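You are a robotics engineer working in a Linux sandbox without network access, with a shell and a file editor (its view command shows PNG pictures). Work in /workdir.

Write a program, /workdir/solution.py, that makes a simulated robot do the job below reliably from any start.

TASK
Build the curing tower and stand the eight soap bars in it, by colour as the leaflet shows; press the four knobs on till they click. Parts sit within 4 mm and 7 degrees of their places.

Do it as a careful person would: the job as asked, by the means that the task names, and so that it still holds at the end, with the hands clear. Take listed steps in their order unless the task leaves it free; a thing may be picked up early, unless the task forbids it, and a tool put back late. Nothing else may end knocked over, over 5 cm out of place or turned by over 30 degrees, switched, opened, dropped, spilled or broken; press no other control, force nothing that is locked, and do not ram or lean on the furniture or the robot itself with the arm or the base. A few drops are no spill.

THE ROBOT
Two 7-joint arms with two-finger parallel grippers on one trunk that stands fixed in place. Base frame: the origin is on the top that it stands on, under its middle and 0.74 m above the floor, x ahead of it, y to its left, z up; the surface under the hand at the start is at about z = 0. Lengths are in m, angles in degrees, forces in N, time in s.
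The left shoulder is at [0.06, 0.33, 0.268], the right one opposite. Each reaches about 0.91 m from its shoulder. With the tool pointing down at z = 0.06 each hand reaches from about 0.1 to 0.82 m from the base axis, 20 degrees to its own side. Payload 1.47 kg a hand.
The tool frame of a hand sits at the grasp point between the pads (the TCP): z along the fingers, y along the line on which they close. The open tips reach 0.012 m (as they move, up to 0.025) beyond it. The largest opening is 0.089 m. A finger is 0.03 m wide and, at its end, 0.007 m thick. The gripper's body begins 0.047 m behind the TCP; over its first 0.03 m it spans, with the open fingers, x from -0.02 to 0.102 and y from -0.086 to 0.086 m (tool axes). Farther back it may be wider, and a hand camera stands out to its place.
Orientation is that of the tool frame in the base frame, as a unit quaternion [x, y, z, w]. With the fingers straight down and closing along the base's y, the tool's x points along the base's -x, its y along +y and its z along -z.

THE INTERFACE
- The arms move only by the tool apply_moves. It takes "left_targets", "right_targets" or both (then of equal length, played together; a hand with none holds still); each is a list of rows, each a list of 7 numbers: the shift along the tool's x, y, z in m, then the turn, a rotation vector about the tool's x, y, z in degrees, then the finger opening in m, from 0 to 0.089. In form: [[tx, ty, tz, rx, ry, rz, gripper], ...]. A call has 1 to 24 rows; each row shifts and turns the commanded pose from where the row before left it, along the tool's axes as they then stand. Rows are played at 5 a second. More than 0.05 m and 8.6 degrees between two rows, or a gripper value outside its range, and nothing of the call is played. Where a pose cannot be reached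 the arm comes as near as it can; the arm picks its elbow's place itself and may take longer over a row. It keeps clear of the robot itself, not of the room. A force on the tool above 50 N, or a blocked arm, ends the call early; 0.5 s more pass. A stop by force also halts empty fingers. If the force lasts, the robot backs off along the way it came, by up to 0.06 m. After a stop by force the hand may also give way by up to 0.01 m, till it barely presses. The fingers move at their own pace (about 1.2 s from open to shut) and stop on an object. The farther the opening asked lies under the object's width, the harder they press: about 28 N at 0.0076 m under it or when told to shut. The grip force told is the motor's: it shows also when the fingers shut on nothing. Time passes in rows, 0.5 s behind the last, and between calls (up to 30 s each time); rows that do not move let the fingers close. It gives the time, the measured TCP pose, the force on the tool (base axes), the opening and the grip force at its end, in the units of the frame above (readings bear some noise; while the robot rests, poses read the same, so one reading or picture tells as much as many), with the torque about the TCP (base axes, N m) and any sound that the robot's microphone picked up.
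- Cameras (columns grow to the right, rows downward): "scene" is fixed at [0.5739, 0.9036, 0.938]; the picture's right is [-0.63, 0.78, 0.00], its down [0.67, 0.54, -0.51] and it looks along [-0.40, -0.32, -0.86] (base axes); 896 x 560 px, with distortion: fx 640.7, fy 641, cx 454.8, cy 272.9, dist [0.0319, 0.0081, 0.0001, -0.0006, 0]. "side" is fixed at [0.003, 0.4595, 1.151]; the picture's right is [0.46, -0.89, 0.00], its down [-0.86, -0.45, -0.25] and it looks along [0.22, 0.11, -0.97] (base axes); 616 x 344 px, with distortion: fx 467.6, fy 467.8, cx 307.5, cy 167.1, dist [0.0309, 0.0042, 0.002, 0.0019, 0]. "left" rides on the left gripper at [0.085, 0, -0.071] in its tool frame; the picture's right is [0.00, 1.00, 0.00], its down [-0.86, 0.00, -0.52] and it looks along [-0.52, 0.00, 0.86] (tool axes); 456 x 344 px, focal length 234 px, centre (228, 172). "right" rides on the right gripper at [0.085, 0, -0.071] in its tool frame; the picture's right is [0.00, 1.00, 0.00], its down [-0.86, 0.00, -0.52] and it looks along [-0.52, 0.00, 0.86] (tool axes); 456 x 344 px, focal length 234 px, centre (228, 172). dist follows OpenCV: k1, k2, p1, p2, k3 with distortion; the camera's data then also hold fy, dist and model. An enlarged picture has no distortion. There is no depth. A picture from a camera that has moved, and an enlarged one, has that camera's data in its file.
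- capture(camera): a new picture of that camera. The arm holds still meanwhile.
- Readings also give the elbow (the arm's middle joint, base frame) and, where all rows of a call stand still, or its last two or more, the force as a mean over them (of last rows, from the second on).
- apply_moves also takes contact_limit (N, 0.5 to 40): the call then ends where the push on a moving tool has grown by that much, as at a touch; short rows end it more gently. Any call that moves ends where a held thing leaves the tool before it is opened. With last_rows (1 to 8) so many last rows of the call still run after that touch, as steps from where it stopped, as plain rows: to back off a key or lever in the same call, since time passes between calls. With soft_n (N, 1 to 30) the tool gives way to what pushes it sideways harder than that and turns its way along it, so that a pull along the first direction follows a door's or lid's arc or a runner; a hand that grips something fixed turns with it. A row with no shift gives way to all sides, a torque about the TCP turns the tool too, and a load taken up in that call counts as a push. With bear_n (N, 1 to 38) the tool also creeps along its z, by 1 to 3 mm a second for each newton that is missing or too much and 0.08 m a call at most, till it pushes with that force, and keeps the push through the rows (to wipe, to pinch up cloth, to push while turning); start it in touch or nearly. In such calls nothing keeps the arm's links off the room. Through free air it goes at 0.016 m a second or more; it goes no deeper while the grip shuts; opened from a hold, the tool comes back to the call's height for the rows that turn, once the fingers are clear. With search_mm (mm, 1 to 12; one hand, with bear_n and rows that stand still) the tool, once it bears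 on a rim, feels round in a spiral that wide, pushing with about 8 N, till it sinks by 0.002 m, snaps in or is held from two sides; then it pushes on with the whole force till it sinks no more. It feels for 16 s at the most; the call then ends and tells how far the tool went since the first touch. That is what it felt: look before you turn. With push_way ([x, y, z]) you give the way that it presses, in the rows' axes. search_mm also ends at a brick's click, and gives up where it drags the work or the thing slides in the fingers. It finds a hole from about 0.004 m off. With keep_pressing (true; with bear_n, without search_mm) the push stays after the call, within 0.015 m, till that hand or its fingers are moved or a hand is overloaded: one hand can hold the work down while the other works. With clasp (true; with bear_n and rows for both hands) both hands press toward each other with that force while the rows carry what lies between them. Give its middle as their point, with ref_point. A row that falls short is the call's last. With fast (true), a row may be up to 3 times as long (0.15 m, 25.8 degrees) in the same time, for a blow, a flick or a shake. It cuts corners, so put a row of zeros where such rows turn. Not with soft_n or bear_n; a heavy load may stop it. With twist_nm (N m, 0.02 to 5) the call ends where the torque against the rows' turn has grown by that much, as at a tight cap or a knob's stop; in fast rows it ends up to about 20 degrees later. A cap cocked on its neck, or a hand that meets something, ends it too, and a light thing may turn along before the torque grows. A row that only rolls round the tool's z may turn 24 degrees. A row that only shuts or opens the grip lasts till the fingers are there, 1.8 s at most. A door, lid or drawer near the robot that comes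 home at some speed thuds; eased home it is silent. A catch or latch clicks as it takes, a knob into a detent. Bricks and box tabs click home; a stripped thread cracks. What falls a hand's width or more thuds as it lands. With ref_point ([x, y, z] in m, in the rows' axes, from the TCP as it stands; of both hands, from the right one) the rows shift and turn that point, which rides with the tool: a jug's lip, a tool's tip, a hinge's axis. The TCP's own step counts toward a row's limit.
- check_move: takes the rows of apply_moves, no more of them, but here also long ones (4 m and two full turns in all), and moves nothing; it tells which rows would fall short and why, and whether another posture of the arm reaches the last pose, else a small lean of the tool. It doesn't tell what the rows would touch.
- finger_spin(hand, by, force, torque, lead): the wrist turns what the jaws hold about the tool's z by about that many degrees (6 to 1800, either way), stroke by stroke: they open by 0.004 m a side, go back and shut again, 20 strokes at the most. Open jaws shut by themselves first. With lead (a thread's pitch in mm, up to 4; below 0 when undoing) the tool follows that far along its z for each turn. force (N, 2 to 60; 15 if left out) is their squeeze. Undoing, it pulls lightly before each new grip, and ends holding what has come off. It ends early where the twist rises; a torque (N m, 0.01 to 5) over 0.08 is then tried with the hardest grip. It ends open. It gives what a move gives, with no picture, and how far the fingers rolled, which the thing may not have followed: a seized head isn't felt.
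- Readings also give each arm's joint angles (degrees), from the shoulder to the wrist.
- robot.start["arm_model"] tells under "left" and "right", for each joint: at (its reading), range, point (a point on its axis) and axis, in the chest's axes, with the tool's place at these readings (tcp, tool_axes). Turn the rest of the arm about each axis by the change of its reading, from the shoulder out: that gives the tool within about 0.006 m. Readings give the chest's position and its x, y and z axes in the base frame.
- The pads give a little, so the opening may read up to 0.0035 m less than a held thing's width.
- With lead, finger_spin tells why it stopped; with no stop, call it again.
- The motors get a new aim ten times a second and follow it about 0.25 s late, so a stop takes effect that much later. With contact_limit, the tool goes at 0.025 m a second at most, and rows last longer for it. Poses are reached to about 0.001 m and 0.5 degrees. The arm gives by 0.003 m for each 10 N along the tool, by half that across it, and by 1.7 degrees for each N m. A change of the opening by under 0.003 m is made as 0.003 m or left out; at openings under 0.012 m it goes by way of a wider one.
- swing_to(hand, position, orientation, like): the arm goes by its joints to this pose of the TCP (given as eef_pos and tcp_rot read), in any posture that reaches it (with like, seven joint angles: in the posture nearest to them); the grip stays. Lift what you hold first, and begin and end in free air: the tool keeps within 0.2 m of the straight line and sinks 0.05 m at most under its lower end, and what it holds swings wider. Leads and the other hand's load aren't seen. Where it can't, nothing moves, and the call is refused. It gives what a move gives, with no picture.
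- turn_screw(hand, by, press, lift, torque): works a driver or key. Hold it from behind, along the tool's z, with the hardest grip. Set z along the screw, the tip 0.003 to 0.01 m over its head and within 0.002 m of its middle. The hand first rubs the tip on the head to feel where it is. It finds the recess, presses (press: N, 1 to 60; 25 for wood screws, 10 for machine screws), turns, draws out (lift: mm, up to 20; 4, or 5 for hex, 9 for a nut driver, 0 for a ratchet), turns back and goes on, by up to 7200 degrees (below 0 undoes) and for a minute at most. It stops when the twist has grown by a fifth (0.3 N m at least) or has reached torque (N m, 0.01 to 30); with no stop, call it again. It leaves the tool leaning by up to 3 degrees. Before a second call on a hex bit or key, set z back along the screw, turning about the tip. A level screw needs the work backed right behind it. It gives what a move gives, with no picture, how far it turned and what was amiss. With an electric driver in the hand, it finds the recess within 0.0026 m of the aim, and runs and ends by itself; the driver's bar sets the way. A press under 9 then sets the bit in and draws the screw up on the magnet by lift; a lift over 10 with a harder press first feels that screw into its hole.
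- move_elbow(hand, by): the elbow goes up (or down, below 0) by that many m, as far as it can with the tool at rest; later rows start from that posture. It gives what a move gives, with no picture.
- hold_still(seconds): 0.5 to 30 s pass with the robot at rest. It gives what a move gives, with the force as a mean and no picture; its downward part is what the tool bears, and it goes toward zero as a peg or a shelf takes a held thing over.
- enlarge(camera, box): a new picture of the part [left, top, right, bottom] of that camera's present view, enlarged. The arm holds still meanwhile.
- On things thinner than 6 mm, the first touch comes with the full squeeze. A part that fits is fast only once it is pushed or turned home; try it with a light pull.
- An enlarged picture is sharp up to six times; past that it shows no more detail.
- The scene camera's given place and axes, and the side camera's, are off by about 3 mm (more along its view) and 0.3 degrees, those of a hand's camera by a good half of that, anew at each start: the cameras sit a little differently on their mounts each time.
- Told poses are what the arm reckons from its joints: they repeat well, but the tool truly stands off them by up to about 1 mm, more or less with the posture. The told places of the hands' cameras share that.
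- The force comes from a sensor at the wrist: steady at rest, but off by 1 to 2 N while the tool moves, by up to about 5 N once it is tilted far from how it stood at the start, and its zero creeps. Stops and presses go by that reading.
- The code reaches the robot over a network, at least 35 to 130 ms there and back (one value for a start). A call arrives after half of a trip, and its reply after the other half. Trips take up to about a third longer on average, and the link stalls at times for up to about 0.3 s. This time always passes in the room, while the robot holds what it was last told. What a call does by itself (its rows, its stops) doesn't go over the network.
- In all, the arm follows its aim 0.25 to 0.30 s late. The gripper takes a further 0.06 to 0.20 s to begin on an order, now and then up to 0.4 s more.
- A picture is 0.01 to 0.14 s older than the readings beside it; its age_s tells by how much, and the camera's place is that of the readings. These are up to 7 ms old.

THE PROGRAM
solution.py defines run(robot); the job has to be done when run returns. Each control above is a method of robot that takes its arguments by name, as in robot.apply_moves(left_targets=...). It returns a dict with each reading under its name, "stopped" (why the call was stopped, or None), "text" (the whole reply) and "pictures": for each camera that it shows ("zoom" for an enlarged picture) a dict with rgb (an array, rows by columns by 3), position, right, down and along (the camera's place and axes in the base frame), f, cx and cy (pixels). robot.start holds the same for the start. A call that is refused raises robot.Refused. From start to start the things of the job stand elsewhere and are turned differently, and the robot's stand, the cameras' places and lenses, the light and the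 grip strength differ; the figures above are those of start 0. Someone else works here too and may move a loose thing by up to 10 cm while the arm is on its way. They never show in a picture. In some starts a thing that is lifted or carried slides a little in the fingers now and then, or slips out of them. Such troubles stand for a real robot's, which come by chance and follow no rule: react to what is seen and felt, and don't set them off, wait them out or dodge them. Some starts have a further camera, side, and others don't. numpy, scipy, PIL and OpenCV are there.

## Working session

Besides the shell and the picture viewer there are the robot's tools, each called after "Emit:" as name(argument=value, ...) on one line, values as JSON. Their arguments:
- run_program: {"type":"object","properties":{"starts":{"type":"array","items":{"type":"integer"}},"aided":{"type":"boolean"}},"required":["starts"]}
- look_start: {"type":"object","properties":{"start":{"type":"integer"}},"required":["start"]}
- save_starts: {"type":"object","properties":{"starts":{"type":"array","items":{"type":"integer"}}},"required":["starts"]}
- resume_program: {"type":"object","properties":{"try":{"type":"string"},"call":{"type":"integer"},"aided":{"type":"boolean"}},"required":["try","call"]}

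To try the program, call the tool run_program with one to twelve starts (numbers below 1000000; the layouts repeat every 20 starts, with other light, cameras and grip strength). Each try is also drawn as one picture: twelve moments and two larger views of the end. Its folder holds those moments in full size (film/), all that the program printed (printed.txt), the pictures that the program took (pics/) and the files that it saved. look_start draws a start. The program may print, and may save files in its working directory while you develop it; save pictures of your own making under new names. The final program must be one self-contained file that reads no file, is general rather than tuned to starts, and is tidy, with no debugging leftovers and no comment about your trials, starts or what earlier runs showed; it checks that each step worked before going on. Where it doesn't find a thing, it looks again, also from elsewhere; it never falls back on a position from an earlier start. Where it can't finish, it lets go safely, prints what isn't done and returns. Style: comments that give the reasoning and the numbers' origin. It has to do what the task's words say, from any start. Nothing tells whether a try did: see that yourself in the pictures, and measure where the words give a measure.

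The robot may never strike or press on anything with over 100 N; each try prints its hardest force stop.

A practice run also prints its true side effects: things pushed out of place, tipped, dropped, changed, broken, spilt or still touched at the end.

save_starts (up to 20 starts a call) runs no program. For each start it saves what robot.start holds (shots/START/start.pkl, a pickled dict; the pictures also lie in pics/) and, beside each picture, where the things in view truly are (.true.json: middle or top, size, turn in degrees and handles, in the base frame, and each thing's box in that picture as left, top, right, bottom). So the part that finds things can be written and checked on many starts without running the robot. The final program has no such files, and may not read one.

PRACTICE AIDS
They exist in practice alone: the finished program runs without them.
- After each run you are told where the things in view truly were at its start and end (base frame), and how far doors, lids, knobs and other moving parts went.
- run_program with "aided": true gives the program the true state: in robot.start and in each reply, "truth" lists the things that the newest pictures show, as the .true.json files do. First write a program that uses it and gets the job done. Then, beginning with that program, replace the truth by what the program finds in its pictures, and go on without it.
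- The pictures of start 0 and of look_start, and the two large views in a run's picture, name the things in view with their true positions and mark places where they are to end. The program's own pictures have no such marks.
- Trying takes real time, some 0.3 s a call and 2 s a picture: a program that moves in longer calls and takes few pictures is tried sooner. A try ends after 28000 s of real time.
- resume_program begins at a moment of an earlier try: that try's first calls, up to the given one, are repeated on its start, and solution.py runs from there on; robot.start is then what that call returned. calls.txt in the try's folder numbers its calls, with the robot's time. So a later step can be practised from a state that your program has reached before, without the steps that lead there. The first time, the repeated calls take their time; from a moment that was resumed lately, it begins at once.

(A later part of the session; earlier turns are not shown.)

```bash
cd /workdir; cat src/d_vision.py
```

```text
# ---------------------------------------------------------------- seeing
# A thing is found by laying its shape's outline over the pictures: first a coarse search on
# maps of its colour, then a least-squares fit to the edges.

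# Colours are logs of ratios to the grey table, so that shade and colour cast drop out.
# For each: hue, tolerance of hue, and the saturations where it begins and is complete.
COLOURS = {"wood": (4, 12, 0.15, 0.25), "brown": (-13, 24, 0.08, 0.17),
           "yellow": (22, 10, 0.2, 0.55), "green": (90, 32, 0.09, 0.2),
           "purple": (-114, 27, 0.14, 0.25), "pink": (-57, 26, 0.16, 0.26)}

# Shares of its outline that pictures must show: for a part at the picture's side to count as
# still there, for a seated part to count as still there, for a part to be taken up as a find
# or to be gripped, and for a find where look-alikes (cake, plates) may be in view.
TRACE, SHOWN, FAINT, CLEAR = 0.25, 0.35, 0.44, 0.6

# How far a thing that rests on a level top may be off: along, then about x, y and z.
RESTING = (10, 10, 0.5, 0.2, 0.2, 10)
ANYHOW = (8, 8, 8, 15, 15, 15)
UPRIGHT = np.eye(3)


def sample(image, pixels):
    rows = pixels.reshape(-1, pixels.shape[-2], 2).astype(np.float32)
    values = cv2.remap(image, rows, None, cv2.INTER_LINEAR, borderMode=cv2.BORDER_CONSTANT)
    return values.reshape(pixels.shape[:-1] + image.shape[2:])


class View:
    """A hand camera's picture, with the camera's pose and the pixels that count."""

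    def __init__(self, picture, pose, grey):
        self.pose, self.eye, self.focal = pose, pose[:3, 3], picture["f"]
        self.middle = np.array([picture["cx"], picture["cy"]]) - 0.5
        self.rgb = cv2.GaussianBlur(picture["rgb"].astype(np.float32), (0, 0), 0.7)
        red, green, blue = np.log(self.rgb / np.float32(grey) + 0.04).transpose(2, 0, 1)
        warm, cool = red - blue, (2 * green - red - blue) / np.float32(np.sqrt(3))
        self.light = (red + green + blue) / 3
        self.hue, self.saturation = np.degrees(np.arctan2(cool, warm)), np.hypot(warm, cool)
        self.valid = np.pad(np.ones(np.subtract(self.light.shape, 4), np.float32), 2)
        self.half, self.maps = np.array(self.light.shape[::-1]) / 2, {}

    def project(self, points):
        local = (points - self.eye) @ self.pose[:3, :3]
        return local[..., :2] / np.maximum(local[..., 2:], 1e-3) * self.focal + self.middle

    def pixel_size(self, point):
        return max((point - self.eye) @ self.pose[:3, 2], 0.02) / self.focal

    def covered(self, members):
        """The pixels that these solids, each with its pose, cover or nearly cover."""
        cover = np.zeros(self.light.shape, np.uint8)
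        for solid, pose in members:
            hull = cv2.convexHull(self.project(carry(pose, solid.corners)).round().astype(np.int32))
            cv2.fillConvexPoly(cover, hull, 1)
            cv2.polylines(cover, [hull], True, 1, 5)
        return cover > 0

    def blank(self, solids, pose):
        self.valid[self.covered((solid, pose) for solid in solids)] = 0

    def blank_balls(self, centres, radii):
        for centre, radius in zip(centres, radii):
            if (centre - self.eye) @ self.pose[:3, 2] > 1.5 * radius:
                cv2.circle(self.valid, self.project(centre).astype(int).tolist(),
                           int(radius / self.pixel_size(centre)), 0, -1)

    def likeness(self, colour):
        """For each pixel, how well it agrees with the colour."""
        if colour not in self.maps:
            if colour == "black":
                like = ramp(self.light, -0.5, -1.2)
            elif colour == "grey":
                like = ramp(self.saturation, 0.26, 0.16) * ramp(self.light, -1.2, -0.9)
            elif colour == "white":
                # White has the table's hue; it is only lighter than the table beside it.
                like = (self.light - 3 * np.maximum(self.saturation - 0.2, 0)) / 0.2
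            else:
                hue, tolerance, begins, complete = COLOURS[colour]
                off = abs((self.hue - hue + 180) % 360 - 180) / tolerance
                # Deep shade beside wood takes on a little of its hue.
                tint = 0.2 * np.maximum(-0.3 - self.light, 0) * (colour == "wood")
                like = ramp(off, 1.4, 0.8) * ramp(self.saturation - tint, begins, complete)
                if colour == "brown":
                    like *= ramp(self.light, -0.25, -0.5)
            self.maps[colour] = like.astype(np.float32)
        return self.maps[colour]

    def darker(self, inner, outer):
        return np.clip((sample(self.light, outer) - sample(self.light, inner)) / 0.3, -1, 1)

    def contrast(self, colour, inner, outer):
        """How well pairs of pixels show the colour's border, and whether each pair counts."""
        if colour == "any":
            inside, outside = sample(self.rgb, inner) + 8, sample(self.rgb, outer) + 8
            step = ramp(norm(np.log(inside / outside), axis=-1), 0.1, 0.35)
            return step, sample(self.valid, inner) * sample(self.valid, outer)
        like = self.likeness(colour.removeprefix("mark on "))
        step = sample(like, inner) - sample(like, outer)
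        if colour.startswith("mark"):
            # Within a mark it is darker than round it, or of another colour.
            step = np.clip(np.maximum(self.darker(inner, outer), -step), 0, 1) * sample(like, outer)
        if colour == "brown":
            # Shaded wood passes for brown, but a post is darker still.
            step = np.maximum(step, self.darker(inner, outer) * sample(like, inner))
        if colour == "white":
            # A shadow's border is soft: its slope goes on beyond the pair, and is taken off.
            wide = sample(like, 2 * inner - outer) - sample(like, 2 * outer - inner)
            sharp = abs(step) - np.maximum((wide - step) * np.sign(step) / 2, 0)
            # The shaded side is darker than the table. In shadow both take on a warm tint.
            tint = 0.25 * ramp(sample(self.light, outer), -0.25, -0.9)
            step = (ramp(sharp, 0.1, 0.9) * ramp(sample(self.light, inner), -1.3, -1.0)
                    * ramp(sample(self.saturation, inner) - tint, 0.26, 0.16))
        return step, sample(self.valid, inner) * sample(self.valid, outer)

    def edge_near(self, colour, pixels, normal, reach):
        """Along each normal, the offset of the likeliest border and how sure it is."""
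        offsets = span(reach + 0.5, 0.5)
        line, across = pixels[:, None] + offsets[:, None] * normal[:, None], normal[:, None]
        slope = norm(sample(self.rgb, line + across / 2) - sample(self.rgb, line - across / 2),
                     axis=2)
        step, counts = self.contrast(colour, line - 1.6 * across, line + 1.6 * across)
        before, here, after = slope[:, :-2], slope[:, 1:-1], slope[:, 2:]
        sure = (np.maximum(step, 0) * counts)[:, 1:-1] * here / (here + 4)
        sure *= (here > before) & (here >= after)
        best = np.arange(len(pixels)), (sure / (1 + (offsets[1:-1] / reach) ** 2)).argmax(1)
        # The top of a parabola through the peak.
        fine = (before - after)[best] / np.minimum((before - 2 * here + after)[best], -1e-6) / 4
        return offsets[1:-1][best[1]] + np.clip(fine, -0.25, 0.25), sure[best]


@dataclass(eq=False)
class Thing:
    shape: Shape
    colour: str
    pose: np.ndarray = None

    @property
    def centre(self):
        return carry(self.pose, self.shape.centre)

    @property
    def members(self):
        return [(solid, self.pose) for solid in self.shape.solids + self.shape.marks[:1]]


def crowd_of(things):
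    return Crowd([member for thing in things for member in thing.members])


class Matcher:
    """Fits a thing to some views, heeding the other things that are in the way. Riders are
    those of the others that move with it; their outlines count too."""

    def __init__(self, thing, views, others=(), riders=()):
        self.shape, self.views = thing.shape, views
        self.pieces = []
        for piece in (thing, *riders):
            rest = [other for other in (thing, *others) if other is not piece]
            self.pieces.append((
                piece, np.eye(4) if piece is thing else inv(thing.pose) @ piece.pose, crowd_of(rest),
                crowd_of(other for other in rest if other.colour == piece.colour)))

    def outlines(self, pose, count, occlusion=True):
        """The visible stretches of outline: view, colour, points, outward, a pixel's size."""
        for view, (piece, offset, others, alike) in itertools.product(self.views, self.pieces):
            shape, placed = piece.shape, pose @ offset
            centre = carry(placed, shape.centre)
            pixel = view.pixel_size(centre)
            if norm(view.project(centre) - view.half) > 300 + shape.radius / pixel:
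                continue
            points, outward, mark = shape.outline(carry(inv(placed), view.eye),
                                                  int(count * shape.radius / self.shape.radius))
            points, outward = carry(placed, points), outward @ placed[:3, :3].T
            seen = np.ones(len(points), bool)
            if occlusion:
                # A border is lost behind another thing, and before one of the same colour.
                sight = unit(points - view.eye)
                seen = ~(others.hides(view.eye, points - 4 * MM * sight, MM)
                         | alike.hides(view.eye, points + 2 * pixel * outward + 0.2 * sight) & ~mark)
            ground = "grey" if shape is KNOB else "wood"
            # White is known by its step from the table's grey; off the table, any edge counts.
            body = "any" if shape is KNOB and centre[2] > 0.02 else piece.colour
            for colour, chosen in ((body, seen & ~mark), (f"mark on {ground}", seen & mark)):
                if chosen.any():
                    yield view, colour, points[chosen], outward[chosen], pixel

    def scores(self, pose, shifts=np.zeros((1, 3)), slack=0.0, count=150):
        """For each shift of the pose, the share of the outline that the pictures show."""
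        shown, tested = np.zeros(len(shifts)), np.zeros(len(shifts))
        for view, colour, points, outward, pixel in self.outlines(pose, count, not slack):
            moved, side = points + shifts[:, None], outward * max(slack, 1.6 * pixel)
            step, counts = view.contrast(colour, view.project(moved - side),
                                         view.project(moved + side))
            shown += (step * counts).sum(1)
            tested += counts.sum(1)
        # A pose that shows only a scrap of the outline proves little.
        return shown / np.maximum(tested, 0.3 * count * max(len(self.views), 1) ** 0.5)

    def times_in_view(self, pose):
        """The shares of the outline that the views could show, added up."""
        seen, whole = Counter(), Counter()
        for view, _, points, *_ in self.outlines(pose, 100):
            seen[view] += sample(view.valid, view.project(points)).sum()
        for view, _, points, *_ in self.outlines(pose, 100, occlusion=False):
            whole[view] += len(points)
        return sum(seen[view] / whole[view] for view in whole)

    def edges(self, pose, reach):
        """The borders found within reach of the outline: view, points, the normals in the
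        picture, how many pixels along them the borders lie, and how sure each is."""
        for view, colour, points, outward, pixel in self.outlines(pose, 200):
            pixels = view.project(points)
            along = view.project(points + 1e-4 * np.cross(outward, unit(points - view.eye)))
            normal = unit((along - pixels)[:, ::-1] * (1, -1))
            normal *= np.sign((normal * (view.project(points + 1e-4 * outward) - pixels))
                              .sum(1, keepdims=True))
            yield view, points, normal, *view.edge_near(colour, pixels, normal, max(2.0, reach / pixel))

    def snugness(self, pose):
        """Evidence for the pose that is fine enough to tell a bar's wavy top from its foot:
        each bit of outline speaks for it if it lies right on an edge, and else against it."""
        return sum((sure * np.exp(-gap ** 2) - 0.3).sum()
                   for *_, gap, sure in self.edges(pose, 0)) / (200 * len(self.views))

    def right_way(self, pose):
        """The pose, or else the same turned end for end. Parts seldom land upside down."""
        flipped = self.fit(pose @ about(self.shape.centre, turn(X, 180)), UPRIGHT, RESTING, 0.004)
        return max(pose, flipped, key=lambda pose: self.snugness(pose) + 0.01 * pose[2, 2])

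    def fit(self, pose, axes, spread, reach):
        """Gauss-Newton on the edges. spread: how far the pose may be off, along the axes
        (mm) and about them (degrees). reach: how far off an edge is looked for at first."""
        guess, motion = pose, np.zeros(6)
        pivot, prior = carry(pose, self.shape.centre), np.diag(1 / np.square(spread))
        if self.shape.round:
            # A turn about its own axis does not show, and is left as it is.
            prior[3:, 3:] += 100 * np.outer(axes @ pose[:3, 2], axes @ pose[:3, 2])
        for reach in reach * np.array([1, 0.7, 0.4, 0.2, 0.1, 0.0]):
            rows, gaps, weights = [np.zeros((0, 6))], [[]], [[]]
            for view, points, normal, gap, weight in self.edges(pose, reach):
                flows = np.array([np.broadcast_to(axis * MM, points.shape) for axis in axes]
                                 + [np.cross(axis, points - pivot) * np.radians(1) for axis in axes])
                rows.append(((view.project(points + 0.01 * flows) - view.project(points))
                             * normal).sum(2).T * 100)
                gaps.append(gap)
                weights.append(weight)
            rows, gaps, weights = np.vstack(rows), np.hstack(gaps), np.hstack(weights)
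            step = np.zeros(6)
            for scale in (4, 2, 1, 0.7):
                # Edges count less the farther they lie from the fit. Neighbours share their
                # errors, so each is taken to be good to only 2 pixels.
                share = weights / (1 + ((gaps - rows @ step) / scale) ** 2) / 2 ** 2
                step = np.linalg.solve(rows.T * share @ rows + prior,
                                       rows.T * share @ gaps - prior @ motion)
            motion += step
            pose = shift(*motion[:3] @ axes * MM) @ about(pivot, turn(motion[3:] @ axes)) @ guess
        return pose

    def locate(self, guesses, axes, spread, reach, swing):
        """Searches within reach along the first two axes and within swing about the third.
        Gives the best pose and its score."""
        step = max(reach / 7, 1.5 * MM)
        shifts = lattice(span(reach, step), span(reach, step)) @ axes[:2]
        found = []
        for guess in guesses:
            spins_freely = self.shape.round and abs(guess[:3, 2] @ axes[2]) > 0.99
            turns = [0] if spins_freely else span(swing, np.degrees(1.5 * step / self.shape.radius))
            for degrees in turns:
                pose = about(carry(guess, self.shape.centre), turn(axes[2], degrees)) @ guess
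                scores = self.scores(pose, shifts, step, 60)
                found.append((scores.max(), shift(*shifts[scores.argmax()]) @ pose))
        found.sort(key=lambda entry: -entry[0])
        poses = [self.fit(pose, axes, spread, 2 * step) for score, pose in found[:2 * len(guesses)]]
        scores = [self.scores(pose)[0] for pose in poses]
        return poses[np.argmax(scores)], max(scores)

    def tumble(self, centre):
        """The best pose and its score, for a thing about there that may lie any way at all."""
        step = np.degrees(0.016 / self.shape.radius)
        leans = lattice(span(100, step), span(100, step), [0])
        guesses = [shift(*centre) @ turn(lean) @ turn(Z, spin) @ shift(*-self.shape.centre)
                   for lean in leans[norm(leans, axis=1) < 100]
                   for spin in np.arange(0, 1 if self.shape.round else 180, step)]
        guesses.sort(key=lambda pose: -self.scores(pose, slack=0.004, count=40)[0])
        poses = [self.fit(pose @ about(self.shape.centre, turn(X, flip)), UPRIGHT, ANYHOW, 0.008)
                 for pose in guesses[:4] for flip in (0, 180)]
        pose = self.fit(max(poses, key=self.snugness), UPRIGHT, ANYHOW, 0.004)
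        return pose, self.scores(pose)[0]

    def follow(self, pose, axes, spread, searches):
        """Fits a thing that is most likely about where it is expected. Each search, of a
        reach and a swing, moves it farther only if the pictures are clearly for that."""
        best = self.fit(pose, axes, spread, 0.003)
        score = self.scores(best)[0]
        for reach, swing in searches:
            if score < 0.75:
                other, its_score = self.locate([pose], axes, np.multiply(spread, 3), reach, swing)
                if its_score > score + 0.1:
                    best, score = other, its_score
        return best, score
```

```bash
cd /workdir; cat src/e_table.py src/f_body.py
```

```text
# ---------------------------------------------------------------- the work place
SHOULDERS = {"left": np.array([0.06, 0.33, 0.268]), "right": np.array([0.06, -0.33, 0.268])}
# Fixed to the robot: each arm's column with its flange and plugs, and the camera mast.
COLUMN = Shape([lathe([(47, 0), (47, 200)]), lathe([(66, 0), (66, 16)]),
                box((-85, -40), (-35, 35), (10, 70))])
MAST = Shape([lathe([(54, 0), (54, 30), (36, 75)]), box((-132, 76), (-28, 28), (70, 108)),
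              Solid(np.vstack([lattice((-20, 20), (-19, 19), (100,)),
                               lattice((-220, -180), (-19, 19), (900,))]))])

# Ahead of the robot and on its right stand walls, about 0.75 and 0.9 m from it.
WALLS = [box((700, 900), (-1000, 1500), (0, 1500)), box((-500, 900), (-1000, -850), (0, 1500))]

CELL = 0.003
PLAN_X, PLAN_Y = np.arange(-0.1, 0.56, CELL), np.arange(-0.28, 0.95, CELL)
PLAN = lattice(PLAN_X, PLAN_Y, [0.0]).reshape(len(PLAN_X), len(PLAN_Y), 3)
# Things that are no part of the job (cake slices, racks) are at most this high.
CLUTTER_HEIGHT = 0.06


def cell_of(points):
    """Column and row in the plan."""
    return (points[..., 1::-1] - (PLAN_Y[0], PLAN_X[0])) / CELL


def footprint(shape, pose, size):
    """A picture of the shape from above, in cells, with its centre in the middle."""
    picture = np.zeros((2 * size + 1, 2 * size + 1), np.uint8)
    corners = (carry(pose, shape.corners) - carry(pose, shape.centre))[:, 1::-1] / CELL + size
    cv2.fillConvexPoly(picture, cv2.convexHull((corners * 16).astype(np.int32)), 1, shift=4)
    return picture


def disc(radius):
    return cv2.getStructuringElement(cv2.MORPH_ELLIPSE, (2 * round(radius / CELL) + 1,) * 2)


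def top_view(views, colour, heights, in_the_way):
    """The views' mean likeness to the colour on level planes, and where there is any."""
    total, count = np.zeros((2,) + PLAN.shape[:2], np.float32)
    for view in views:
        coarse = PLAN[1::3, 1::3] + np.mean(heights) * Z
        hidden = in_the_way.hides(view.eye, coarse.reshape(-1, 3), 3 * MM)
        shown = cv2.resize(np.float32(~hidden.reshape(coarse.shape[:2])), PLAN.shape[1::-1])
        for height in heights:
            pixels = view.project(PLAN + height * Z)
            seen = sample(view.valid, pixels) * shown > 0.99
            total += seen * np.clip(sample(view.likeness(colour), pixels), -2, 3)
            count += seen
    return total / np.maximum(count, 1), count > 0


def mean_under(window, values, seen):
    """The mean of what is seen in a sliding window; less where little of it is seen."""
    window, seen = np.float32(window / window.sum()), np.float32(seen)
    return cv2.filter2D(values * seen, -1, window) / np.maximum(cv2.filter2D(seen, -1, window), 0.7)


def likely_places(thing, rest, views, in_the_way, region):
    """Poses at which a patch of the thing's colour has about its footprint, best first."""
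    shape = thing.shape
    heights = carry(rest, shape.corners)[:, 2]
    like, seen = top_view(views, thing.colour, np.linspace(heights.min(), heights.max(), 5)[1:4],
                          in_the_way)
    size = int(shape.radius / CELL) + 5
    upright = abs(rest[2, 2]) > 0.99
    yaws = np.arange(0, 1 if upright and shape.round else 180 if upright else 360,
                     np.degrees(0.012 / shape.radius))
    fits = []
    for yaw in yaws:
        inside = footprint(shape, turn(Z, yaw) @ rest, size)
        around = cv2.dilate(inside, disc(0.012)) - inside
        fits.append(mean_under(inside, like, seen) - mean_under(around, like, seen))
    best, yaw_index = np.max(fits, 0) * region, np.argmax(fits, 0)
    if thing.colour == "white":
        # White stands out against any colour; only a white patch on grey can be a knob.
        best *= ramp(mean_under(disc(0.02), *top_view(views, "grey", [0.012], in_the_way)), 0.6, 0.9)
    peaks = np.argwhere((best > 0.2) & (best == cv2.dilate(best, disc(0.012))))
    return [shift(*PLAN[i, j]) @ turn(Z, yaws[yaw_index[i, j]]) @ rest
            for i, j in sorted(peaks, key=lambda peak: -best[tuple(peak)])]


def stray_patches(thing, views, known, top):
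    """Points where the lines of sight meet, from different views, to patches of the thing's
    colour that no known thing accounts for. Those seen in most views come first."""
    lines = []
    for view in views:
        alike = view.covered(member for other in known if other.colour == thing.colour
                             for member in other.members)
        like = view.likeness(thing.colour) > 0.5
        if thing.colour == "white":
            like = (view.likeness("grey") > 0.5) & view.covered(
                member for other in known if other.colour == "wood" for member in other.members)
        like = cv2.morphologyEx(np.uint8(like & ~alike & (view.valid > 0)), cv2.MORPH_OPEN, np.ones((5, 5)))
        *_, sizes, middles = cv2.connectedComponentsWithStats(like)
        for middle in middles[1:][sizes[1:, cv2.CC_STAT_AREA] > 80]:
            way = unit(view.pose[:3, :3] @ np.append(middle - view.middle, view.focal))
            # The floor beyond the table is of a dull yellow.
            behind = view.eye + way * (view.eye[2] - 0.02) / max(-way[2], 0.1)
            if sample(np.float32(top), cell_of(behind[None])) > 0.5:
                lines.append((view, way))
    points = []
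    for (view, way), (other, its_way) in itertools.combinations(lines, 2):
        lengths = np.linalg.lstsq(np.c_[way, -its_way], other.eye - view.eye, rcond=None)[0]
        ends = np.array([view.eye + lengths[0] * way, other.eye + lengths[1] * its_way])
        if norm(ends[0] - ends[1]) < 0.4 * thing.shape.radius and 0 < ends[0, 2] < 0.2 and min(lengths) > 0.1:
            points.append(ends.mean(0))
    while points:
        groups = [[other for other in points if norm(other - point) < 0.02] for point in points]
        middle = np.mean(max(groups, key=len), 0)
        points = [point for point in points if norm(point - middle) > 0.025]
        yield middle


class Table:
    """What is known of the work place: the parts, and all that the arms must keep off."""

    def __init__(self):
        self.fixtures = [Thing(COLUMN, "white", shift(*s[:2])) for s in SHOULDERS.values()]
        self.fixtures.append(Thing(MAST, "black", np.eye(4)))
        self.parts, self.mistaken, self.rack = [], [], None
        self.lost_at = SHOULDERS["left"]
        self.top = PLAN[..., 0] > -0.08
        self.to_clutter = np.zeros(PLAN.shape[:2], np.float32)
        # Until the table has been seen, the arms stay above all that may stand on it.
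        self.no_go = [box((430, 700), (-900, 1400), (0, 275)), box((-100, 700), (-900, 1400), (0, 140))]

    def others(self, *left_out):
        return [thing for thing in self.fixtures + self.parts if thing not in left_out]

    def obstacles(self, *left_out):
        return Crowd([member for thing in self.others(*left_out) for member in thing.members]
                     + [(solid, np.eye(4)) for solid in WALLS + self.no_go])

    def lose(self, part):
        self.parts.remove(part)
        self.lost_at = part.centre

    def find_leaflet(self, views):
        """The leaflet stands at the far side; the tub and another leaflet are right of it."""
        leaflet = Thing(LEAFLET, "white")
        matcher = Matcher(leaflet, views, self.fixtures)
        guesses = lattice((0.46, 0.52), np.arange(0.15, 0.7, 0.09))
        leaflet.pose, score = max((matcher.locate([shift(*place)], UPRIGHT, RESTING, 0.05, 22)
                                   for place in guesses), key=lambda found: found[1])
        if score > 0.55:
            self.fixtures.append(leaflet)
            right_end = carry(leaflet.pose, -0.21 * Y)[1] / MM
            self.no_go[:1] = [box((480, 700), (-900, right_end), (0, 200)),
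                              box((490, 700), (-900, right_end - 150), (0, 275))]
        return score > 0.55

    def find_edge(self, views):
        """The table ends on the left at the first line that is nowhere grey. The next table
        bears a plate rack and a leaflet."""
        grey, seen = top_view(views, "grey", [0.0], crowd_of(self.fixtures))
        gaps = (PLAN_Y > 0.5) & (np.percentile(np.where(seen, grey, 0), 90, axis=0) < 0.75)
        edge = PLAN_Y[gaps].min(initial=1.0)
        self.top &= PLAN_Y < edge
        self.no_go[-1:] = [box((150, 700), (edge / MM + 70, 1400), (0, 160)),
                           box((440, 700), (edge / MM + 120, 1400), (0, 275))]

    def find_rack(self):
        """The rack lies along the posts, if they all stand in one row."""
        feet = np.array([part.pose[:2, 3] for part in self.parts if part.shape is POST])
        if len(feet) == 4 and not self.rack:
            _, spread, axes = np.linalg.svd(feet - feet.mean(0))
            if spread[0] < 0.13 and spread[1] < 0.01:
                yaw = np.degrees(np.arctan2(axes[0, 1], axes[0, 0]))
                self.rack = Thing(RACK, "wood", shift(*feet.mean(0)) @ turn(Z, yaw))
                self.fixtures.append(self.rack)

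    def find_clutter(self, views, unseen=False):
        """Clutter is what is neither a part nor bare table; later views can only lessen it.
        unseen tells whether it stays where these views show nothing."""
        grey, seen = top_view(views, "grey", [0.0], crowd_of(self.others()))
        clutter = self.top & (self.to_clutter == 0)
        clutter &= np.where(seen, grey < 0.45, unseen)
        clutter = cv2.morphologyEx(np.uint8(clutter), cv2.MORPH_OPEN, disc(CELL))
        self.to_clutter = cv2.distanceTransform(1 - clutter, cv2.DIST_L2, 5) * CELL

    def find(self, shape, colour, views, rests, most, least_score):
        """Takes up the likeliest things of this kind that are not known yet."""
        thing, known, guesses = Thing(shape, colour), crowd_of(self.others()), []
        bare = self.top & (self.obstacles().distance(PLAN + 0.012 * Z) > 0.01)
        for rest in rests:
            region = bare
            if rest is IN_RACK and self.rack:
                region = crowd_of([self.rack]).distance(PLAN + 0.012 * Z) < 0
            # A knob in shade makes a fainter patch than many a light spot on the table.
            spare = 36 // len(rests) if shape is KNOB else 4
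            guesses += likely_places(thing, rest, views, known, region)[:most + spare]
        matcher = Matcher(thing, views, self.others())
        # A knob's patch is too small to tell which way it lies.
        found = [matcher.locate([pose], UPRIGHT, RESTING, 0.012, 180 if shape is KNOB else 10)
                 for pose in guesses]
        found = [(pose, score) for pose, score in found if score > (CLEAR if shape is KNOB else least_score)]
        if len(rests) > 1:
            # It may have fallen onto something, though the table is the likelier place.
            poses = [matcher.right_way(pose) for pose, _ in found]
            found = [(pose, matcher.snugness(pose) + 0.03) for pose in poses]
            for centre in itertools.islice(stray_patches(thing, views, self.others(), self.top), most + 2):
                pose, score = matcher.tumble(centre)
                if score > (CLEAR if shape is KNOB else least_score):
                    found.append((pose, matcher.snugness(pose)))
        for pose, score in sorted(found, key=lambda entry: -entry[1]):
            thing = Thing(shape, colour, pose)
            is_new = (crowd_of(self.parts).distance(thing.centre) > 0.006
                      and all(norm(thing.centre - place) > 0.01 for place in self.mistaken))
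            # Among look-alikes, one view is not enough.
            if most and is_new and (least_score < CLEAR or matcher.times_in_view(pose) > 1.3):
                print(f"found {colour} {thing.centre.round(3)} up {thing.pose[2, 2]:.1f} score {score:.2f}") #DEBUG
                self.parts.append(thing)
                most -= 1

    def free_places(self):
        """A few places with much bare table round them, at the left arm's ease."""
        room = np.minimum(self.obstacles().distance(PLAN + 0.012 * Z), self.to_clutter)
        room = np.minimum(room, PLAN_Y[self.top.any(0)].max() - PLAN[..., 1])
        worth = room - 0.3 * abs(norm((PLAN - SHOULDERS["left"])[..., :2], axis=2) - 0.3)
        worth[(PLAN[..., 0] < 0.03) | (room < 0.05)] = -1
        for _ in range(3):
            if worth.max() > -1:
                place = PLAN[np.unravel_index(worth.argmax(), worth.shape)]
                worth[norm(PLAN - place, axis=2) < 0.1] = -1
                yield place
# ---------------------------------------------------------------- the arms' geometry
# From the arm model in robot.start: the joints turn about z and y by turns, and the left
# arm's readings mirror the right one's. Shoulder to elbow, elbow to wrist, wrist to TCP:
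UPPER_ARM, FOREARM, HAND = np.array([[0.0525, 0, 0.293], [-0.0775, 0, 0.3425], [-0.076, 0, 0.247]])
MIRROR = {"left": np.array([-1, 1, -1, 1, -1, 1, -1]), "right": np.ones(7)}
# Less than the full ranges: swing_to will not carry a load past a straight wrist (joint 6
# at 0), nor bring the upper arm down to the level (joint 2) or roll it over (joint 3).
LOWEST, HIGHEST = np.array([[-175, -88, -120, -3, -175, 0, -175],
                            [175, 88, 120, 181, 175, 178, 175]])
HALF_TURN = np.diag([-1.0, -1, 1])
# Balls that fill the left arm as pictures show it: link, place in its frame, radius (mm).
BALLS = np.array([
    [0, 0, 0, -75, 48], [0, 0, 0, 0, 52], [1, 0, -70, 0, 52], [1, 0, -75, 60, 48],
    [1, 0, -60, 120, 50], [1, 0, 0, 125, 50], [1, 0, 0, 175, 48], [2, -40, 0, -70, 48],
    [2, 0, 0, 0, 52], [3, 0, 70, 0, 52], [3, -35, 65, 50, 48], [3, -70, 40, 85, 46],
    [3, -78, 0, 100, 46], [3, -78, 0, 160, 44], [4, 0, 10, -140, 40], [4, 0, 50, -95, 36],
    [4, 0, 65, -45, 36], [4, 0, 60, 0, 40], [5, 0, 0, 0, 46], [5, -40, 0, 0, 42],
    [5, -76, 0, 0, 42], [5, -76, 0, 50, 42], [5, -76, 0, 85, 42]])
LINK_OF_BALL, BALL_RADII = BALLS[:, 0], BALLS[:, 4] * MM


def rotations(axis, radians):
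    """Rotation matrices about one axis, for an array of angles."""
    x, y, z = axis
    cross, radians = np.array([[0, -z, y], [z, 0, -x], [-y, x, 0]]), np.asarray(radians)[..., None, None]
    return np.eye(3) + np.sin(radians) * cross + (1 - np.cos(radians)) * (cross @ cross)


def forward(side, joints):
    """The tool's pose and the balls' centres, for one posture or for a stack of them."""
    angles = np.moveaxis(np.radians(joints) * MIRROR[side], -1, 0)
    axes = list(itertools.accumulate(map(rotations, (Z, Y, Z, Y, Z, Y, Z), angles), np.matmul))
    elbow = SHOULDERS[side] + axes[2] @ UPPER_ARM
    wrist = elbow + axes[3] @ FOREARM
    origins = SHOULDERS[side], SHOULDERS[side], elbow, elbow, wrist, wrist
    tool = np.tile(np.eye(4), elbow.shape[:-1] + (1, 1))
    tool[..., :3, :3], tool[..., :3, 3] = axes[6] @ HALF_TURN, wrist + axes[5] @ HAND
    places = BALLS[:, 1:4] * (MM, -MM * MIRROR[side][0], MM)
    return tool, np.stack([origins[link] + axes[link] @ place
                           for link, place in zip(LINK_OF_BALL, places)], -2)


def leeway(joints):
    return np.minimum(joints - LOWEST, HIGHEST - joints)


def postures(side, tool):
    """All postures that give the tool's pose, in closed form for each angle of joint 7."""
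    q7 = np.radians(np.arange(-172, 173, 2.0))
    link6 = tool[:3, :3] @ HALF_TURN @ rotations(Z, -q7)
    to_wrist = tool[:3, 3] - link6 @ HAND - SHOULDERS[side]
    with np.errstate(invalid="ignore"):
        q4 = np.arccos(((to_wrist ** 2).sum(1) - UPPER_ARM @ UPPER_ARM - FOREARM @ FOREARM)
                       / (2 * norm(UPPER_ARM) * norm(FOREARM)))
        q4 += np.arctan2(*UPPER_ARM[::2]) - np.arctan2(*FOREARM[::2])
        # The line from shoulder to wrist, seen from links 4 and 6, fixes joints 5 and 6.
        from4 = UPPER_ARM @ rotations(Y, q4) + FOREARM
        from6 = np.einsum("nji,nj->ni", link6, to_wrist)
        spread = np.arccos(from4[:, 2] / np.hypot(from6[:, 0], from6[:, 2]))
    found = []
    for wrist_way, way in itertools.product((1, -1), repeat=2):
        q6 = np.arctan2(-from6[:, 0], from6[:, 2]) + wrist_way * spread
        from5 = np.einsum("nij,nj->ni", rotations(Y, q6), from6)
        q5 = np.arctan2(from4[:, 1], from4[:, 0]) - np.arctan2(from5[:, 1], from5[:, 0])
        link3 = link6 @ rotations(Y, -q6) @ rotations(Z, -q5) @ rotations(Y, -q4)
        found.append(np.c_[np.arctan2(way * link3[:, 1, 2], way * link3[:, 0, 2]),
                           way * np.arccos(np.clip(link3[:, 2, 2], -1, 1)),
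                           np.arctan2(way * link3[:, 2, 1], -way * link3[:, 2, 0]), q4, q5, q6, q7])
    joints = (np.degrees(np.vstack(found)) * MIRROR[side] + 180) % 360 - 180
    return joints[leeway(joints).min(1) > 3]


def raised(side, joints, height):
    """The nearest posture with the tool that much higher, by Newton's method, or None."""
    goal = shift(z=height) @ forward(side, joints)[0]
    for _ in range(5):
        tools = forward(side, joints + np.eye(8, 7, -1) / 10)[0]
        errors = np.c_[(goal - tools)[:, :3, 3],
                       Rotation.from_matrix((goal @ inv(tools))[:, :3, :3]).as_rotvec() / 5]
        if norm(errors[0]) < MM / 2:
            return joints
        joints = joints - np.linalg.pinv(10 * (errors[1:] - errors[0]).T) @ errors[0]
    return None


def strain(joints):
    """How awkward a posture is: elbow out of the upright plane, a joint near its end."""
    near_end = ramp(leeway(joints), 20, 0).sum(-1)
    return np.radians(joints) ** 2 @ (0.02, 0.02, 0.6, 0, 0.2, 0, 0.02) + near_end


@lru_cache(None)
def hand_skin(opening_mm):
    """Points all over the hand, and a finer set on the fingers alone."""
    coarse = np.vstack([solid.skin(0.028) for solid in PALM + fingers(opening_mm)])
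    fine = np.vstack([solid.skin(0.008) for solid in fingers(opening_mm)])
    return coarse, fine[fine[:, 2] > -0.035]


def self_clearance(tools, balls, hand):
    """For each posture, how near the wrist and the hand come to the links before them."""
    to_hand = norm(carry(tools, hand)[:, :, None] - balls[:, None, LINK_OF_BALL <= 3], axis=-1)
    low, far = LINK_OF_BALL <= 1, LINK_OF_BALL >= 4
    to_wrist = norm(balls[:, far, None] - balls[:, None, low], axis=-1) - BALL_RADII[far, None]
    return np.minimum((to_hand - BALL_RADII[LINK_OF_BALL <= 3]).min((1, 2)),
                      (to_wrist - BALL_RADII[low]).min((1, 2)))
```

```bash
cd /workdir; cat src/g_plan.py
```

```text
# ---------------------------------------------------------------- planning
# Margins. check_move reports a clash from about 28 mm off a column (for the fingers, as if
# they stood 18 mm wider apart), 22 mm off the other arm and 18 mm off the arm's own links.
OFF_COLUMN, WIDER_MM, OFF_OTHER_ARM, OFF_SELF = 0.028, 18, 0.022, 0.018
# These cover the errors of the shapes and of the fits.
OFF_FINGERS, OFF_PALM, OFF_TRAVEL = 0.002, 0.008, 0.018
# The fingers stand off a part by this much before they take it, and after they let go.
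TAKE_GAP, RELEASE_GAP = 0.006, 0.003
RUNG = 0.03
GREATEST_TILT, GREATEST_STRAIN = 62, 6
# Out of the way, high over each end of the table.
PARKED = {"left": np.array([-87.0, -15, 0, 113, 0, 82, 0]),
          "right": np.array([-45.0, -15, 0, 113, 0, 82, 0])}


@dataclass(eq=False)
class Grip:
    tool: np.ndarray  # in the part's frame
    width: float
    cost: float = 0.0


@dataclass
class Spot:
    """One way to have a held part at a place: its pose, and the arm's posture there."""
    pose: np.ndarray
    joints: np.ndarray


@dataclass
class Transfer:
    arm: "Arm"
    part: Thing
    grip: Grip
    take: Spot
    put: Spot


@lru_cache(None)
def grips_of(shape):
    """Ways to hold the shape. Best is a 22 mm deep bite, in line with its middle. A tilted
    hand gets at a low thing only with the pads' lower corner, hence the side steps."""
    found = {}
    for rank, (frame, width, xs, zs) in enumerate(shape.holds):
        face = lattice(np.linspace(*xs, 15), [0], np.arange(zs[0], zs[1] + 0.1)) * MM
        tip, middle, height = fingertip(width * MM), face.mean(0), np.ptp(zs) * MM
        for pitch, up, side in itertools.product(np.arange(-180, 180, 7.5 if shape.round else 15),
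                                                 (0, 0.3), span(0.008, 0.004 if shape.round else 0.008)):
            line = shift(*middle + up * height * Z) @ turn(Y, pitch) @ shift(side, 0, -tip)
            across, _, along = carry(inv(line), face).T
            for depth in np.arange(-0.045, 0.02, 0.001):
                # The pads are 28 mm wide and reach from 1 to 38 mm behind the tips.
                touched = (abs(across) < 0.014) & (abs(along - depth - tip + 0.0195) < 0.0185)
                bite = np.ptp(along[touched]) if touched.mean() > 0.04 else 0
                if min(0.3 * height, 0.008) < bite < 0.025 and along[touched].max() > depth + tip - 0.004:
                    lever = abs(carry(inv(frame @ line), shape.centre)[0]) + abs(across[touched].mean())
                    cost = 0.4 * rank + 1.5 * abs(np.log(bite / 0.022)) + lever / 0.03
                    tool = line @ shift(z=depth)
                    key = rank, pitch, *(tool[:3, 3] / (0.004, 0.004, height / 14)).round()
                    if key not in found or cost < found[key].cost:
                        found[key] = Grip(frame @ tool, width * MM, cost)
    return list(found.values())


def tilt_cost(tools):
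    tilt = angle(tools[..., :3, 2], -Z)
    return np.where(tilt < GREATEST_TILT, (tilt / 35) ** 2, np.inf)


class Room:
    """Where one arm may be, given the table as it is known and the other arm's posture."""

    def __init__(self, arm, other_joints=None, care=1.0, spare=0.0):
        """The other arm is parked, if not given. care is the share of the margins that is kept,
        and spare is kept besides from all but the table."""
        table, other = arm.table, arm.other
        self.arm, self.side, self.care, self.spare = arm, arm.side, care, spare
        self.solids, self.to_clutter = table.obstacles(arm.load), table.to_clutter
        self.columns = Crowd([column.members[0] for column in table.fixtures[:2]])
        tool, balls = forward(other.side, PARKED[other.side] if other_joints is None else other_joints)
        # The other arm's balls differ little in size, so all are taken as the largest.
        self.other = KDTree(np.vstack([balls, carry(tool, hand_skin(89)[0] * (0.4, 0.4, 1))]))

    def distance(self, points, far):
        height = points[..., 2]
        cells = np.clip(cell_of(points), 0, np.subtract(self.to_clutter.shape[::-1], 1))
        to_clutter = sample(self.to_clutter, cells.reshape(-1, *cells.shape[-2:]))
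        to_clutter = np.maximum(to_clutter.reshape(height.shape), height - CLUTTER_HEIGHT)
        to_solids = self.solids.distance(points, far + self.spare)
        return np.minimum(height, np.minimum(to_clutter, to_solids) - self.spare)

    def hand_fits(self, tools, opening, lifts=(0, 0.01, 0.025, 0.05)):
        """Whether the hand can come straight down to each of these poses."""
        coarse, fine = hand_skin(round(opening / MM))
        wide = hand_skin(round(opening / MM) + WIDER_MM)[0]
        fits = np.isfinite(tilt_cost(tools))
        fits &= (tools[:, 2, :3] @ fine.T).min(1) + tools[:, 2, 3] > OFF_FINGERS * self.care
        for lift, (solids, points, margin) in itertools.product(lifts, (
                (self.columns, wide, OFF_COLUMN), (self, coarse[coarse[:, 2] < -0.035], OFF_PALM),
                (self, fine, OFF_FINGERS))):
            if fits.any():
                room = solids.distance(carry(tools[fits], points) + lift * Z, margin + MM)
                fits[fits] = room.min(1) > margin * self.care
        return fits

    def arm_fits(self, joints, opening):
        """Whether each posture keeps the links clear, and the hand off the robot."""
        tools, balls = forward(self.side, joints)
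        hand, outer = hand_skin(round(opening / MM) + WIDER_MM)[0], LINK_OF_BALL >= 2
        points = np.concatenate([balls[:, outer], carry(tools, hand)], 1)
        radii = np.r_[BALL_RADII[outer], np.zeros(len(hand))]
        to_other = self.other.query(points, distance_upper_bound=0.15)[0] - BALL_RADII.max()
        return np.min([
            self_clearance(tools, balls, hand) / OFF_SELF,
            (self.columns.distance(points) - radii).min(1) / OFF_COLUMN,
            (to_other - radii).min(1) / OFF_OTHER_ARM,
            (self.distance(points[:, :outer.sum()], 0.075) - BALL_RADII[outer]).min(1) / OFF_TRAVEL], 0) > self.care

    def is_free(self, joints, slack=0.0):
        """Whether the arm may swing through all these postures, with what it holds. It keeps
        above the height of loose things everywhere, as they may have been moved."""
        points = hand_skin(round(self.arm.width / MM))[0]
        if self.arm.load:
            points = np.vstack([points, carry(inv(self.arm.grip.tool), self.arm.load.shape.skin)])
        points = carry(forward(self.side, joints)[0], points)
        room = min(self.distance(points, 2 * OFF_TRAVEL).min(), points[..., 2].min() - CLUTTER_HEIGHT)
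        return room > OFF_TRAVEL * self.care + slack and self.arm_fits(joints, self.arm.width).all()

    def ladder(self, joints, rungs, least_leeway=2):
        """The postures that the arm passes as the tool rises."""
        ladder = [joints]
        for _ in range(rungs):
            higher = raised(self.side, ladder[-1], RUNG)
            if higher is None or leeway(higher).min() < least_leeway:
                break
            ladder.append(higher)
        return np.array(ladder)

    def postures_for(self, tools, opening):
        """Clear postures for any of these poses, the easiest first, each with its index."""
        pool = []
        for index, tool in enumerate(tools):
            if any(norm((tool - barred)[:3, 3]) < 0.012 and norm(turn_of(inv(barred) @ tool)) < 10
                   for barred in self.arm.barred):
                continue
            joints = postures(self.side, tool)
            joints = joints[strain(joints) < GREATEST_STRAIN]
            for shunned in self.arm.shunned:
                joints = joints[abs(joints - shunned).max(1, initial=0) > 20]
            costs = (strain(joints) + tilt_cost(tool) / 2
                     + abs(joints - self.arm.joints).max(1, initial=0) / 400)
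            order = np.argsort(costs)
            unlike = order[np.unique((joints[order] / 25).round(), axis=0, return_index=True)[1]]
            pool += [(costs[i], index, joints[i]) for i in unlike]
        pool = [entry[1:] for entry in sorted(pool, key=lambda entry: entry[0])]
        for first in range(0, len(pool), 40):
            batch = pool[first:first + 40]
            fits = self.arm_fits(np.array([joints for _, joints in batch]), opening)
            yield from itertools.compress(batch, fits)

    def spot(self, poses, grip, gap):
        """The easiest of a part's poses at which the hand has room, opened by the gap on each
        side, and that the arm can reach and rise from."""
        opening = grip.width + 2 * gap
        poses = poses[self.hand_fits(poses @ grip.tool, opening)]
        for index, joints in itertools.islice(self.postures_for(poses @ grip.tool, opening), 20):
            ladder = self.ladder(joints, 4)
            if len(ladder) > 4 and self.arm_fits(ladder, opening).all():
                return Spot(poses[index], joints)
        return None

    def route(self, goal):
        """Postures for a swing from over the present pose to over the goal, as low as it can
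        be, and round about if need be."""
        # The arm rises by rows, for which it has the joints' full ranges.
        ladders = [[rung for rung in ladder if self.is_free(rung[None])]
                   for ladder in (self.ladder(self.arm.joints, 10, -15), self.ladder(goal, 10))]
        if not all(ladders):
            return None
        for level in np.arange(0, 0.45, RUNG):
            ends = [next((rung for rung in ladder if forward(self.side, rung)[0][2, 3] > level),
                         ladder[-1]) for ladder in ladders]
            if self.line_is_free(*ends):
                return ends
        return self.detour(*[ladder[:5][-1] for ladder in ladders])

    def line_is_free(self, start, end):
        return self.is_free(np.linspace(start, end, 2 + int(abs(end - start).max() / 2.5)))

    def detour(self, start, end):
        """Grows trees of free lines from both ends to random postures, until they meet."""
        trees = [[start]], [[end]]
        for spread in np.linspace(8, 60, 400):
            via = start + (end - start) * self.arm.random.uniform(0.1, 0.9)
            via = np.clip(via + self.arm.random.normal(0, spread, 7), LOWEST + 10, HIGHEST - 10)
            if not self.is_free(via[None], slack=0.01):
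                continue
            reached = []
            for tree in trees:
                nearest = min(tree, key=lambda path: norm(path[-1] - via) + 40 * len(path))
                if self.line_is_free(nearest[-1], via):
                    tree.append(nearest + [via])
                    reached.append(tree[-1])
            if len(reached) == 2:
                return reached[0] + reached[1][-2::-1]
        return None


def plan_transfer(arms, parts, goals):
    """The simplest way to bring one of the parts to one of the goal poses in one grip."""
    grips, rooms = grips_of(parts[0].shape), {arm: Room(arm) for arm in arms}
    tools = np.array([grip.tool for grip in grips])
    grip_costs = [grip.cost for grip in grips] + tilt_cost(goals[:, None] @ tools).min(0)
    options = []
    for part in parts:
        starts = part.pose @ part.shape.spins
        costs = grip_costs + tilt_cost(starts[:, None] @ tools).min(0) + norm(part.centre - goals[0, :3, 3])
        for arm in arms:
            # The left arm is nearer to the work, but neither should reach past the mast.
            past_mast = part.centre[0] < 0.17 and part.centre[1] * SHOULDERS[arm.side][1] < 0
            options += [(cost + (arm.side == "right") + 1.5 * past_mast, arm, part, starts, grip)
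                        for cost, grip in zip(costs, grips) if cost < np.inf]
    best, least_cost, puts = None, np.inf, {}
    for cost, arm, part, starts, grip in sorted(options, key=lambda option: option[0]):
        if cost > least_cost:
            break
        room = rooms[arm]
        if not room.hand_fits(starts @ grip.tool, grip.width + 2 * TAKE_GAP, [0]).any():
            continue
        if (arm, grip) not in puts:
            puts[arm, grip] = room.spot(goals, grip, RELEASE_GAP)
        put = puts[arm, grip]
        take = put and room.spot(starts, grip, TAKE_GAP)
        if take:
            # Awkward postures are a late resort.
            cost += 0.6 * max(strain(take.joints) - 1.2, strain(put.joints) - 1.2, 0)
            if cost < least_cost:
                best, least_cost = Transfer(arm, part, grip, take, put), cost
    if best:
        # A closer look will move the part by a millimetre or two.
        roomy = Room(best.arm, spare=0.003).spot(best.part.pose @ best.part.shape.spins, best.grip, TAKE_GAP)
        if roomy and strain(roomy.joints) < strain(best.take.joints) + 0.5:
            best.take = roomy
    return best
```

```bash
cd /workdir; cat src/h_arm.py
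```

```text
# ---------------------------------------------------------------- moving
class Mishap(Exception):
    """Something went wrong that a new look and another try may put right."""


def camera_poses(target, distance, bearings, leans=(14,), above=0):
    """Tool poses from which the camera shows the target, some degrees above the picture's
    middle. A bearing is the way on the table that runs down the picture; the camera's axis
    leans that way from the vertical."""
    return [shift(*target) @ turn(Z, bearing + 90) @ turn(X, 180 - lean + above) @ shift(z=-distance)
            @ turn(X, -above) @ inv(CAMERA_MOUNT) for bearing in bearings for lean in leans]


class Arm:
    """One arm with its hand and camera."""

    def __init__(self, robot, side, table):
        self.robot, self.side, self.table, self.other = robot, side, table, None
        self.load = self.grip = self.grey = None
        self.mount, self.opening, self.sounds, self.knocks = CAMERA_MOUNT, OPEN, "", 0
        self.random = np.random.default_rng(0)
        self.read(robot.start)
        self.aim, self.goal, self.shunned, self.barred = self.tool, self.joints, [], []

    def read(self, reply):
        self.tool = shift(*reply[f"{self.side}_eef_pos"])
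        self.tool[:3, :3] = Rotation.from_quat(reply[f"{self.side}_tcp_rot"]).as_matrix()
        self.joints = np.array(reply[f"{self.side}_joint angles"])
        self.width = reply[f"{self.side}_grip_width"]
        self.sounds += str(reply.get("heard") or "")
        self.fell_short = "out of reach" in reply.get("text", "")
        if self.load:
            self.load.pose = self.tool @ inv(self.grip.tool)
            if self.width < self.grip.width - 0.005:
                self.table.lose(self.load)
                self.load, self.aim = None, self.tool
                raise Mishap("the part slipped out of the fingers")

    def rows_to(self, tool, opening, count):
        """Equal rows that lead in a straight line from the commanded pose to this one."""
        change = inv(self.aim) @ tool
        rotation = turn_of(change) / count
        return [[*map(float, change[:3, 3] / count @ turn(rotation, k)[:3, :3]),
                 *map(float, rotation), float(opening)] for k in range(count)]

    def failure(self, reason):
        """The posture that the arm was making for is not to be tried again, and if the robot
        would not go there, nor is that pose of the tool."""
        self.shunned.append(self.goal)
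        if self.fell_short:
            self.barred.append(forward(self.side, self.goal)[0])
            reason = "the robot would not go all the way"
        self.aim = self.tool
        return Mishap(reason)

    def play(self, tool, still=0, **options):
        """Goes in a straight line, then stands for some rows. Tells why it stopped, if it did."""
        change = inv(self.aim) @ tool
        count = min(int(max(norm(change[:3, 3]) / 0.02, norm(turn_of(change)) / 6)) + 1, 24)
        rows = self.rows_to(tool, self.opening, count) + [[0] * 6 + [float(self.opening)]] * still
        reply = self.robot.apply_moves(**{f"{self.side}_targets": rows}, **options)
        self.aim = tool
        self.read(reply)
        if reply["stopped"] or self.fell_short or "bear_n" in options:
            self.aim = self.tool
        return reply["stopped"]

    def move(self, tool):
        """A move through free air. After a push, the robot's commanded pose may differ from
        the one reckoned here, so a miss is put right once."""
        for _ in range(2):
            stopped = self.play(tool)
            if not stopped and norm((self.tool - tool)[:3, 3]) < 0.002:
                return
            print(f"  MISS {((self.tool - tool)[:3, 3] / MM).round(1)}") #DEBUG
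            self.aim = self.tool
            if stopped or self.fell_short:
                break
        raise self.failure(f"the arm did not get there: {stopped}")

    def lower(self, tool):
        """A move down among things, where nothing should be met."""
        if self.play(tool, contact_limit=8):
            self.knocks += 1
            self.rise(0.02)
            raise self.failure("the hand met something on its way down")
        if norm((self.tool - tool)[:3, 3]) > 0.004:
            raise self.failure("the arm did not get down")

    def rise(self, height):
        """Where the arm is folded so tightly that the robot will not go straight up, the
        tool goes a little outwards as well."""
        goal = shift(z=height) @ self.aim
        if self.play(goal):
            raise self.failure("the arm was stopped as it rose")
        if self.fell_short:
            print("  RISE fell short") #DEBUG
            outwards = 0.012 * unit((goal[:3, 3] - SHOULDERS[self.side]) * (1, 1, 0))
            self.move(shift(*outwards + 0.004 * Z) @ self.aim)
            goal = shift(*outwards) @ goal
        if norm((self.tool - goal)[:3, 3]) > 0.002:
            self.aim = self.tool
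            self.move(goal)

    def feel(self, tool):
        """Goes slowly, until a light touch. Gives the height left to go. The force reading
        wavers by 2 N on the move, hence 5 N."""
        self.play(tool, contact_limit=5)
        return self.tool[2, 3] - tool[2, 3]

    def press(self, force, rows, **options):
        down = (-self.aim[2, :3]).tolist()
        return self.play(self.aim, still=rows, bear_n=force, push_way=down, **options) or ""

    def open(self, opening):
        self.opening = opening
        self.play(self.aim, still=1)

    def swing(self, joints):
        """Goes by the joints, in pieces so short that swing_to has no choice of way."""
        line = np.linspace(self.joints, joints, 20)
        length = norm(np.diff(forward(self.side, line)[0][:, :3, 3], axis=0), axis=1).sum()
        count = int(max(length / 0.3, abs(joints - self.joints).max() / 120)) + 1
        stops, refusals = list(np.linspace(self.joints, joints, count + 1)[1:]), 0
        while stops:
            tool = forward(self.side, stops[0])[0]
            try:
                reply = self.robot.swing_to(
                    hand=self.side, position=tool[:3, 3].tolist(), like=stops[0].tolist(),
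                    orientation=Rotation.from_matrix(tool[:3, :3]).as_quat().tolist())
            except self.robot.Refused as refusal:
                print(f"  REFUSED {self.joints.round().tolist()} {stops[0].round().tolist()}") #DEBUG
                # It often finds a way for half of the piece where it finds none for the whole.
                stops.insert(0, (self.joints + stops[0]) / 2)
                refusals += 1
                if refusals > 3:
                    raise self.failure(f"a swing was refused: {refusal}") from None
                continue
            del stops[0]
            self.aim = tool
            self.read(reply)
            if reply["stopped"]:
                raise self.failure(f"a swing was stopped: {reply['stopped']}")

    def travel(self, goal):
        """Rises, and swings to somewhere over the pose of the goal posture."""
        self.goal = goal
        route = (Room(self, self.other.joints).route(goal)
                 or Room(self, self.other.joints, care=0.4).route(goal))
        if not route:
            raise self.failure("there is no free way")
        height = forward(self.side, route[0])[0][2, 3] - self.tool[2, 3]
        if height > RUNG / 2:
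            self.rise(height)
        for joints in route[1:]:
            self.swing(joints)

    def park(self):
        if abs(self.joints - PARKED[self.side]).max() > 20:
            self.travel(PARKED[self.side])

    def look_from(self, tools):
        """A view from the easiest of these poses, or None if none can be reached."""
        room = Room(self, self.other.joints)
        for _ in range(3):
            index, joints = next((choice for choice in room.postures_for(tools, self.width)
                                  if room.is_free(choice[1][None])), (None, None))
            if index is None:
                break
            with suppress(Mishap):
                self.travel(joints)
                if self.tool[2, 3] > tools[index][2, 3] + RUNG / 2:
                    self.move(tools[index])
                return self.look()
        return None

    def look(self):
        # The readings must be those of the arm at rest. The camera's axes are told more
        # finely than the tool's.
        self.read(self.robot.hold_still(seconds=0.5))
        picture = self.robot.capture(camera=self.side)["pictures"][self.side]
        axes = np.transpose([picture[axis] for axis in ("right", "down", "along")])
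        self.tool[:3, :3] = Rotation.from_matrix(axes @ CAMERA_MOUNT[:3, :3].T).as_matrix()
        if self.grey is None:
            self.gauge_camera(picture)
        view = View(picture, self.tool @ self.mount, self.grey)
        # The pads are left in where they are the background to a held part.
        view.blank(fingers(round(self.width / MM) + 12 * bool(self.load)), self.tool)
        for arm in (self, self.other):
            view.blank_balls(forward(arm.side, arm.joints)[1], BALL_RADII)
        return view

    def gauge_camera(self, picture):
        """From a picture of the table and the open fingers: the table's colour in this
        camera, and how far the camera sits off its given place."""
        view = View(picture, self.tool @ CAMERA_MOUNT, (1, 1, 1))
        view.blank(fingers(89), self.tool)
        pixels = view.project(PLAN[::3, ::3][abs(PLAN[::3, ::3] - (0.2, 0.2, 0)).max(2) < 0.3])
        colours = sample(view.rgb, pixels)[sample(view.valid, pixels) > 0.99]
        self.grey = np.median(colours, 0)
        for tolerance in (0.2, 0.1, 0.1):
            ratios = np.log(colours / self.grey + 0.01)
            self.grey = np.median(colours[(np.ptp(ratios, axis=1) < tolerance)
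                                          & (abs(ratios.mean(1)) < 0.5)], 0)
        matcher = Matcher(Thing(OPEN_FINGERS, "black"), [View(picture, CAMERA_MOUNT, self.grey)])
        seen_at = np.eye(4)
        for reach in (0.005, 0.001):
            seen_at = matcher.fit(seen_at, UPRIGHT, (5, 5, 5, 0.01, 0.01, 0.01), reach)
        self.mount = shift(*-seen_at[:3, 3]) @ CAMERA_MOUNT
```

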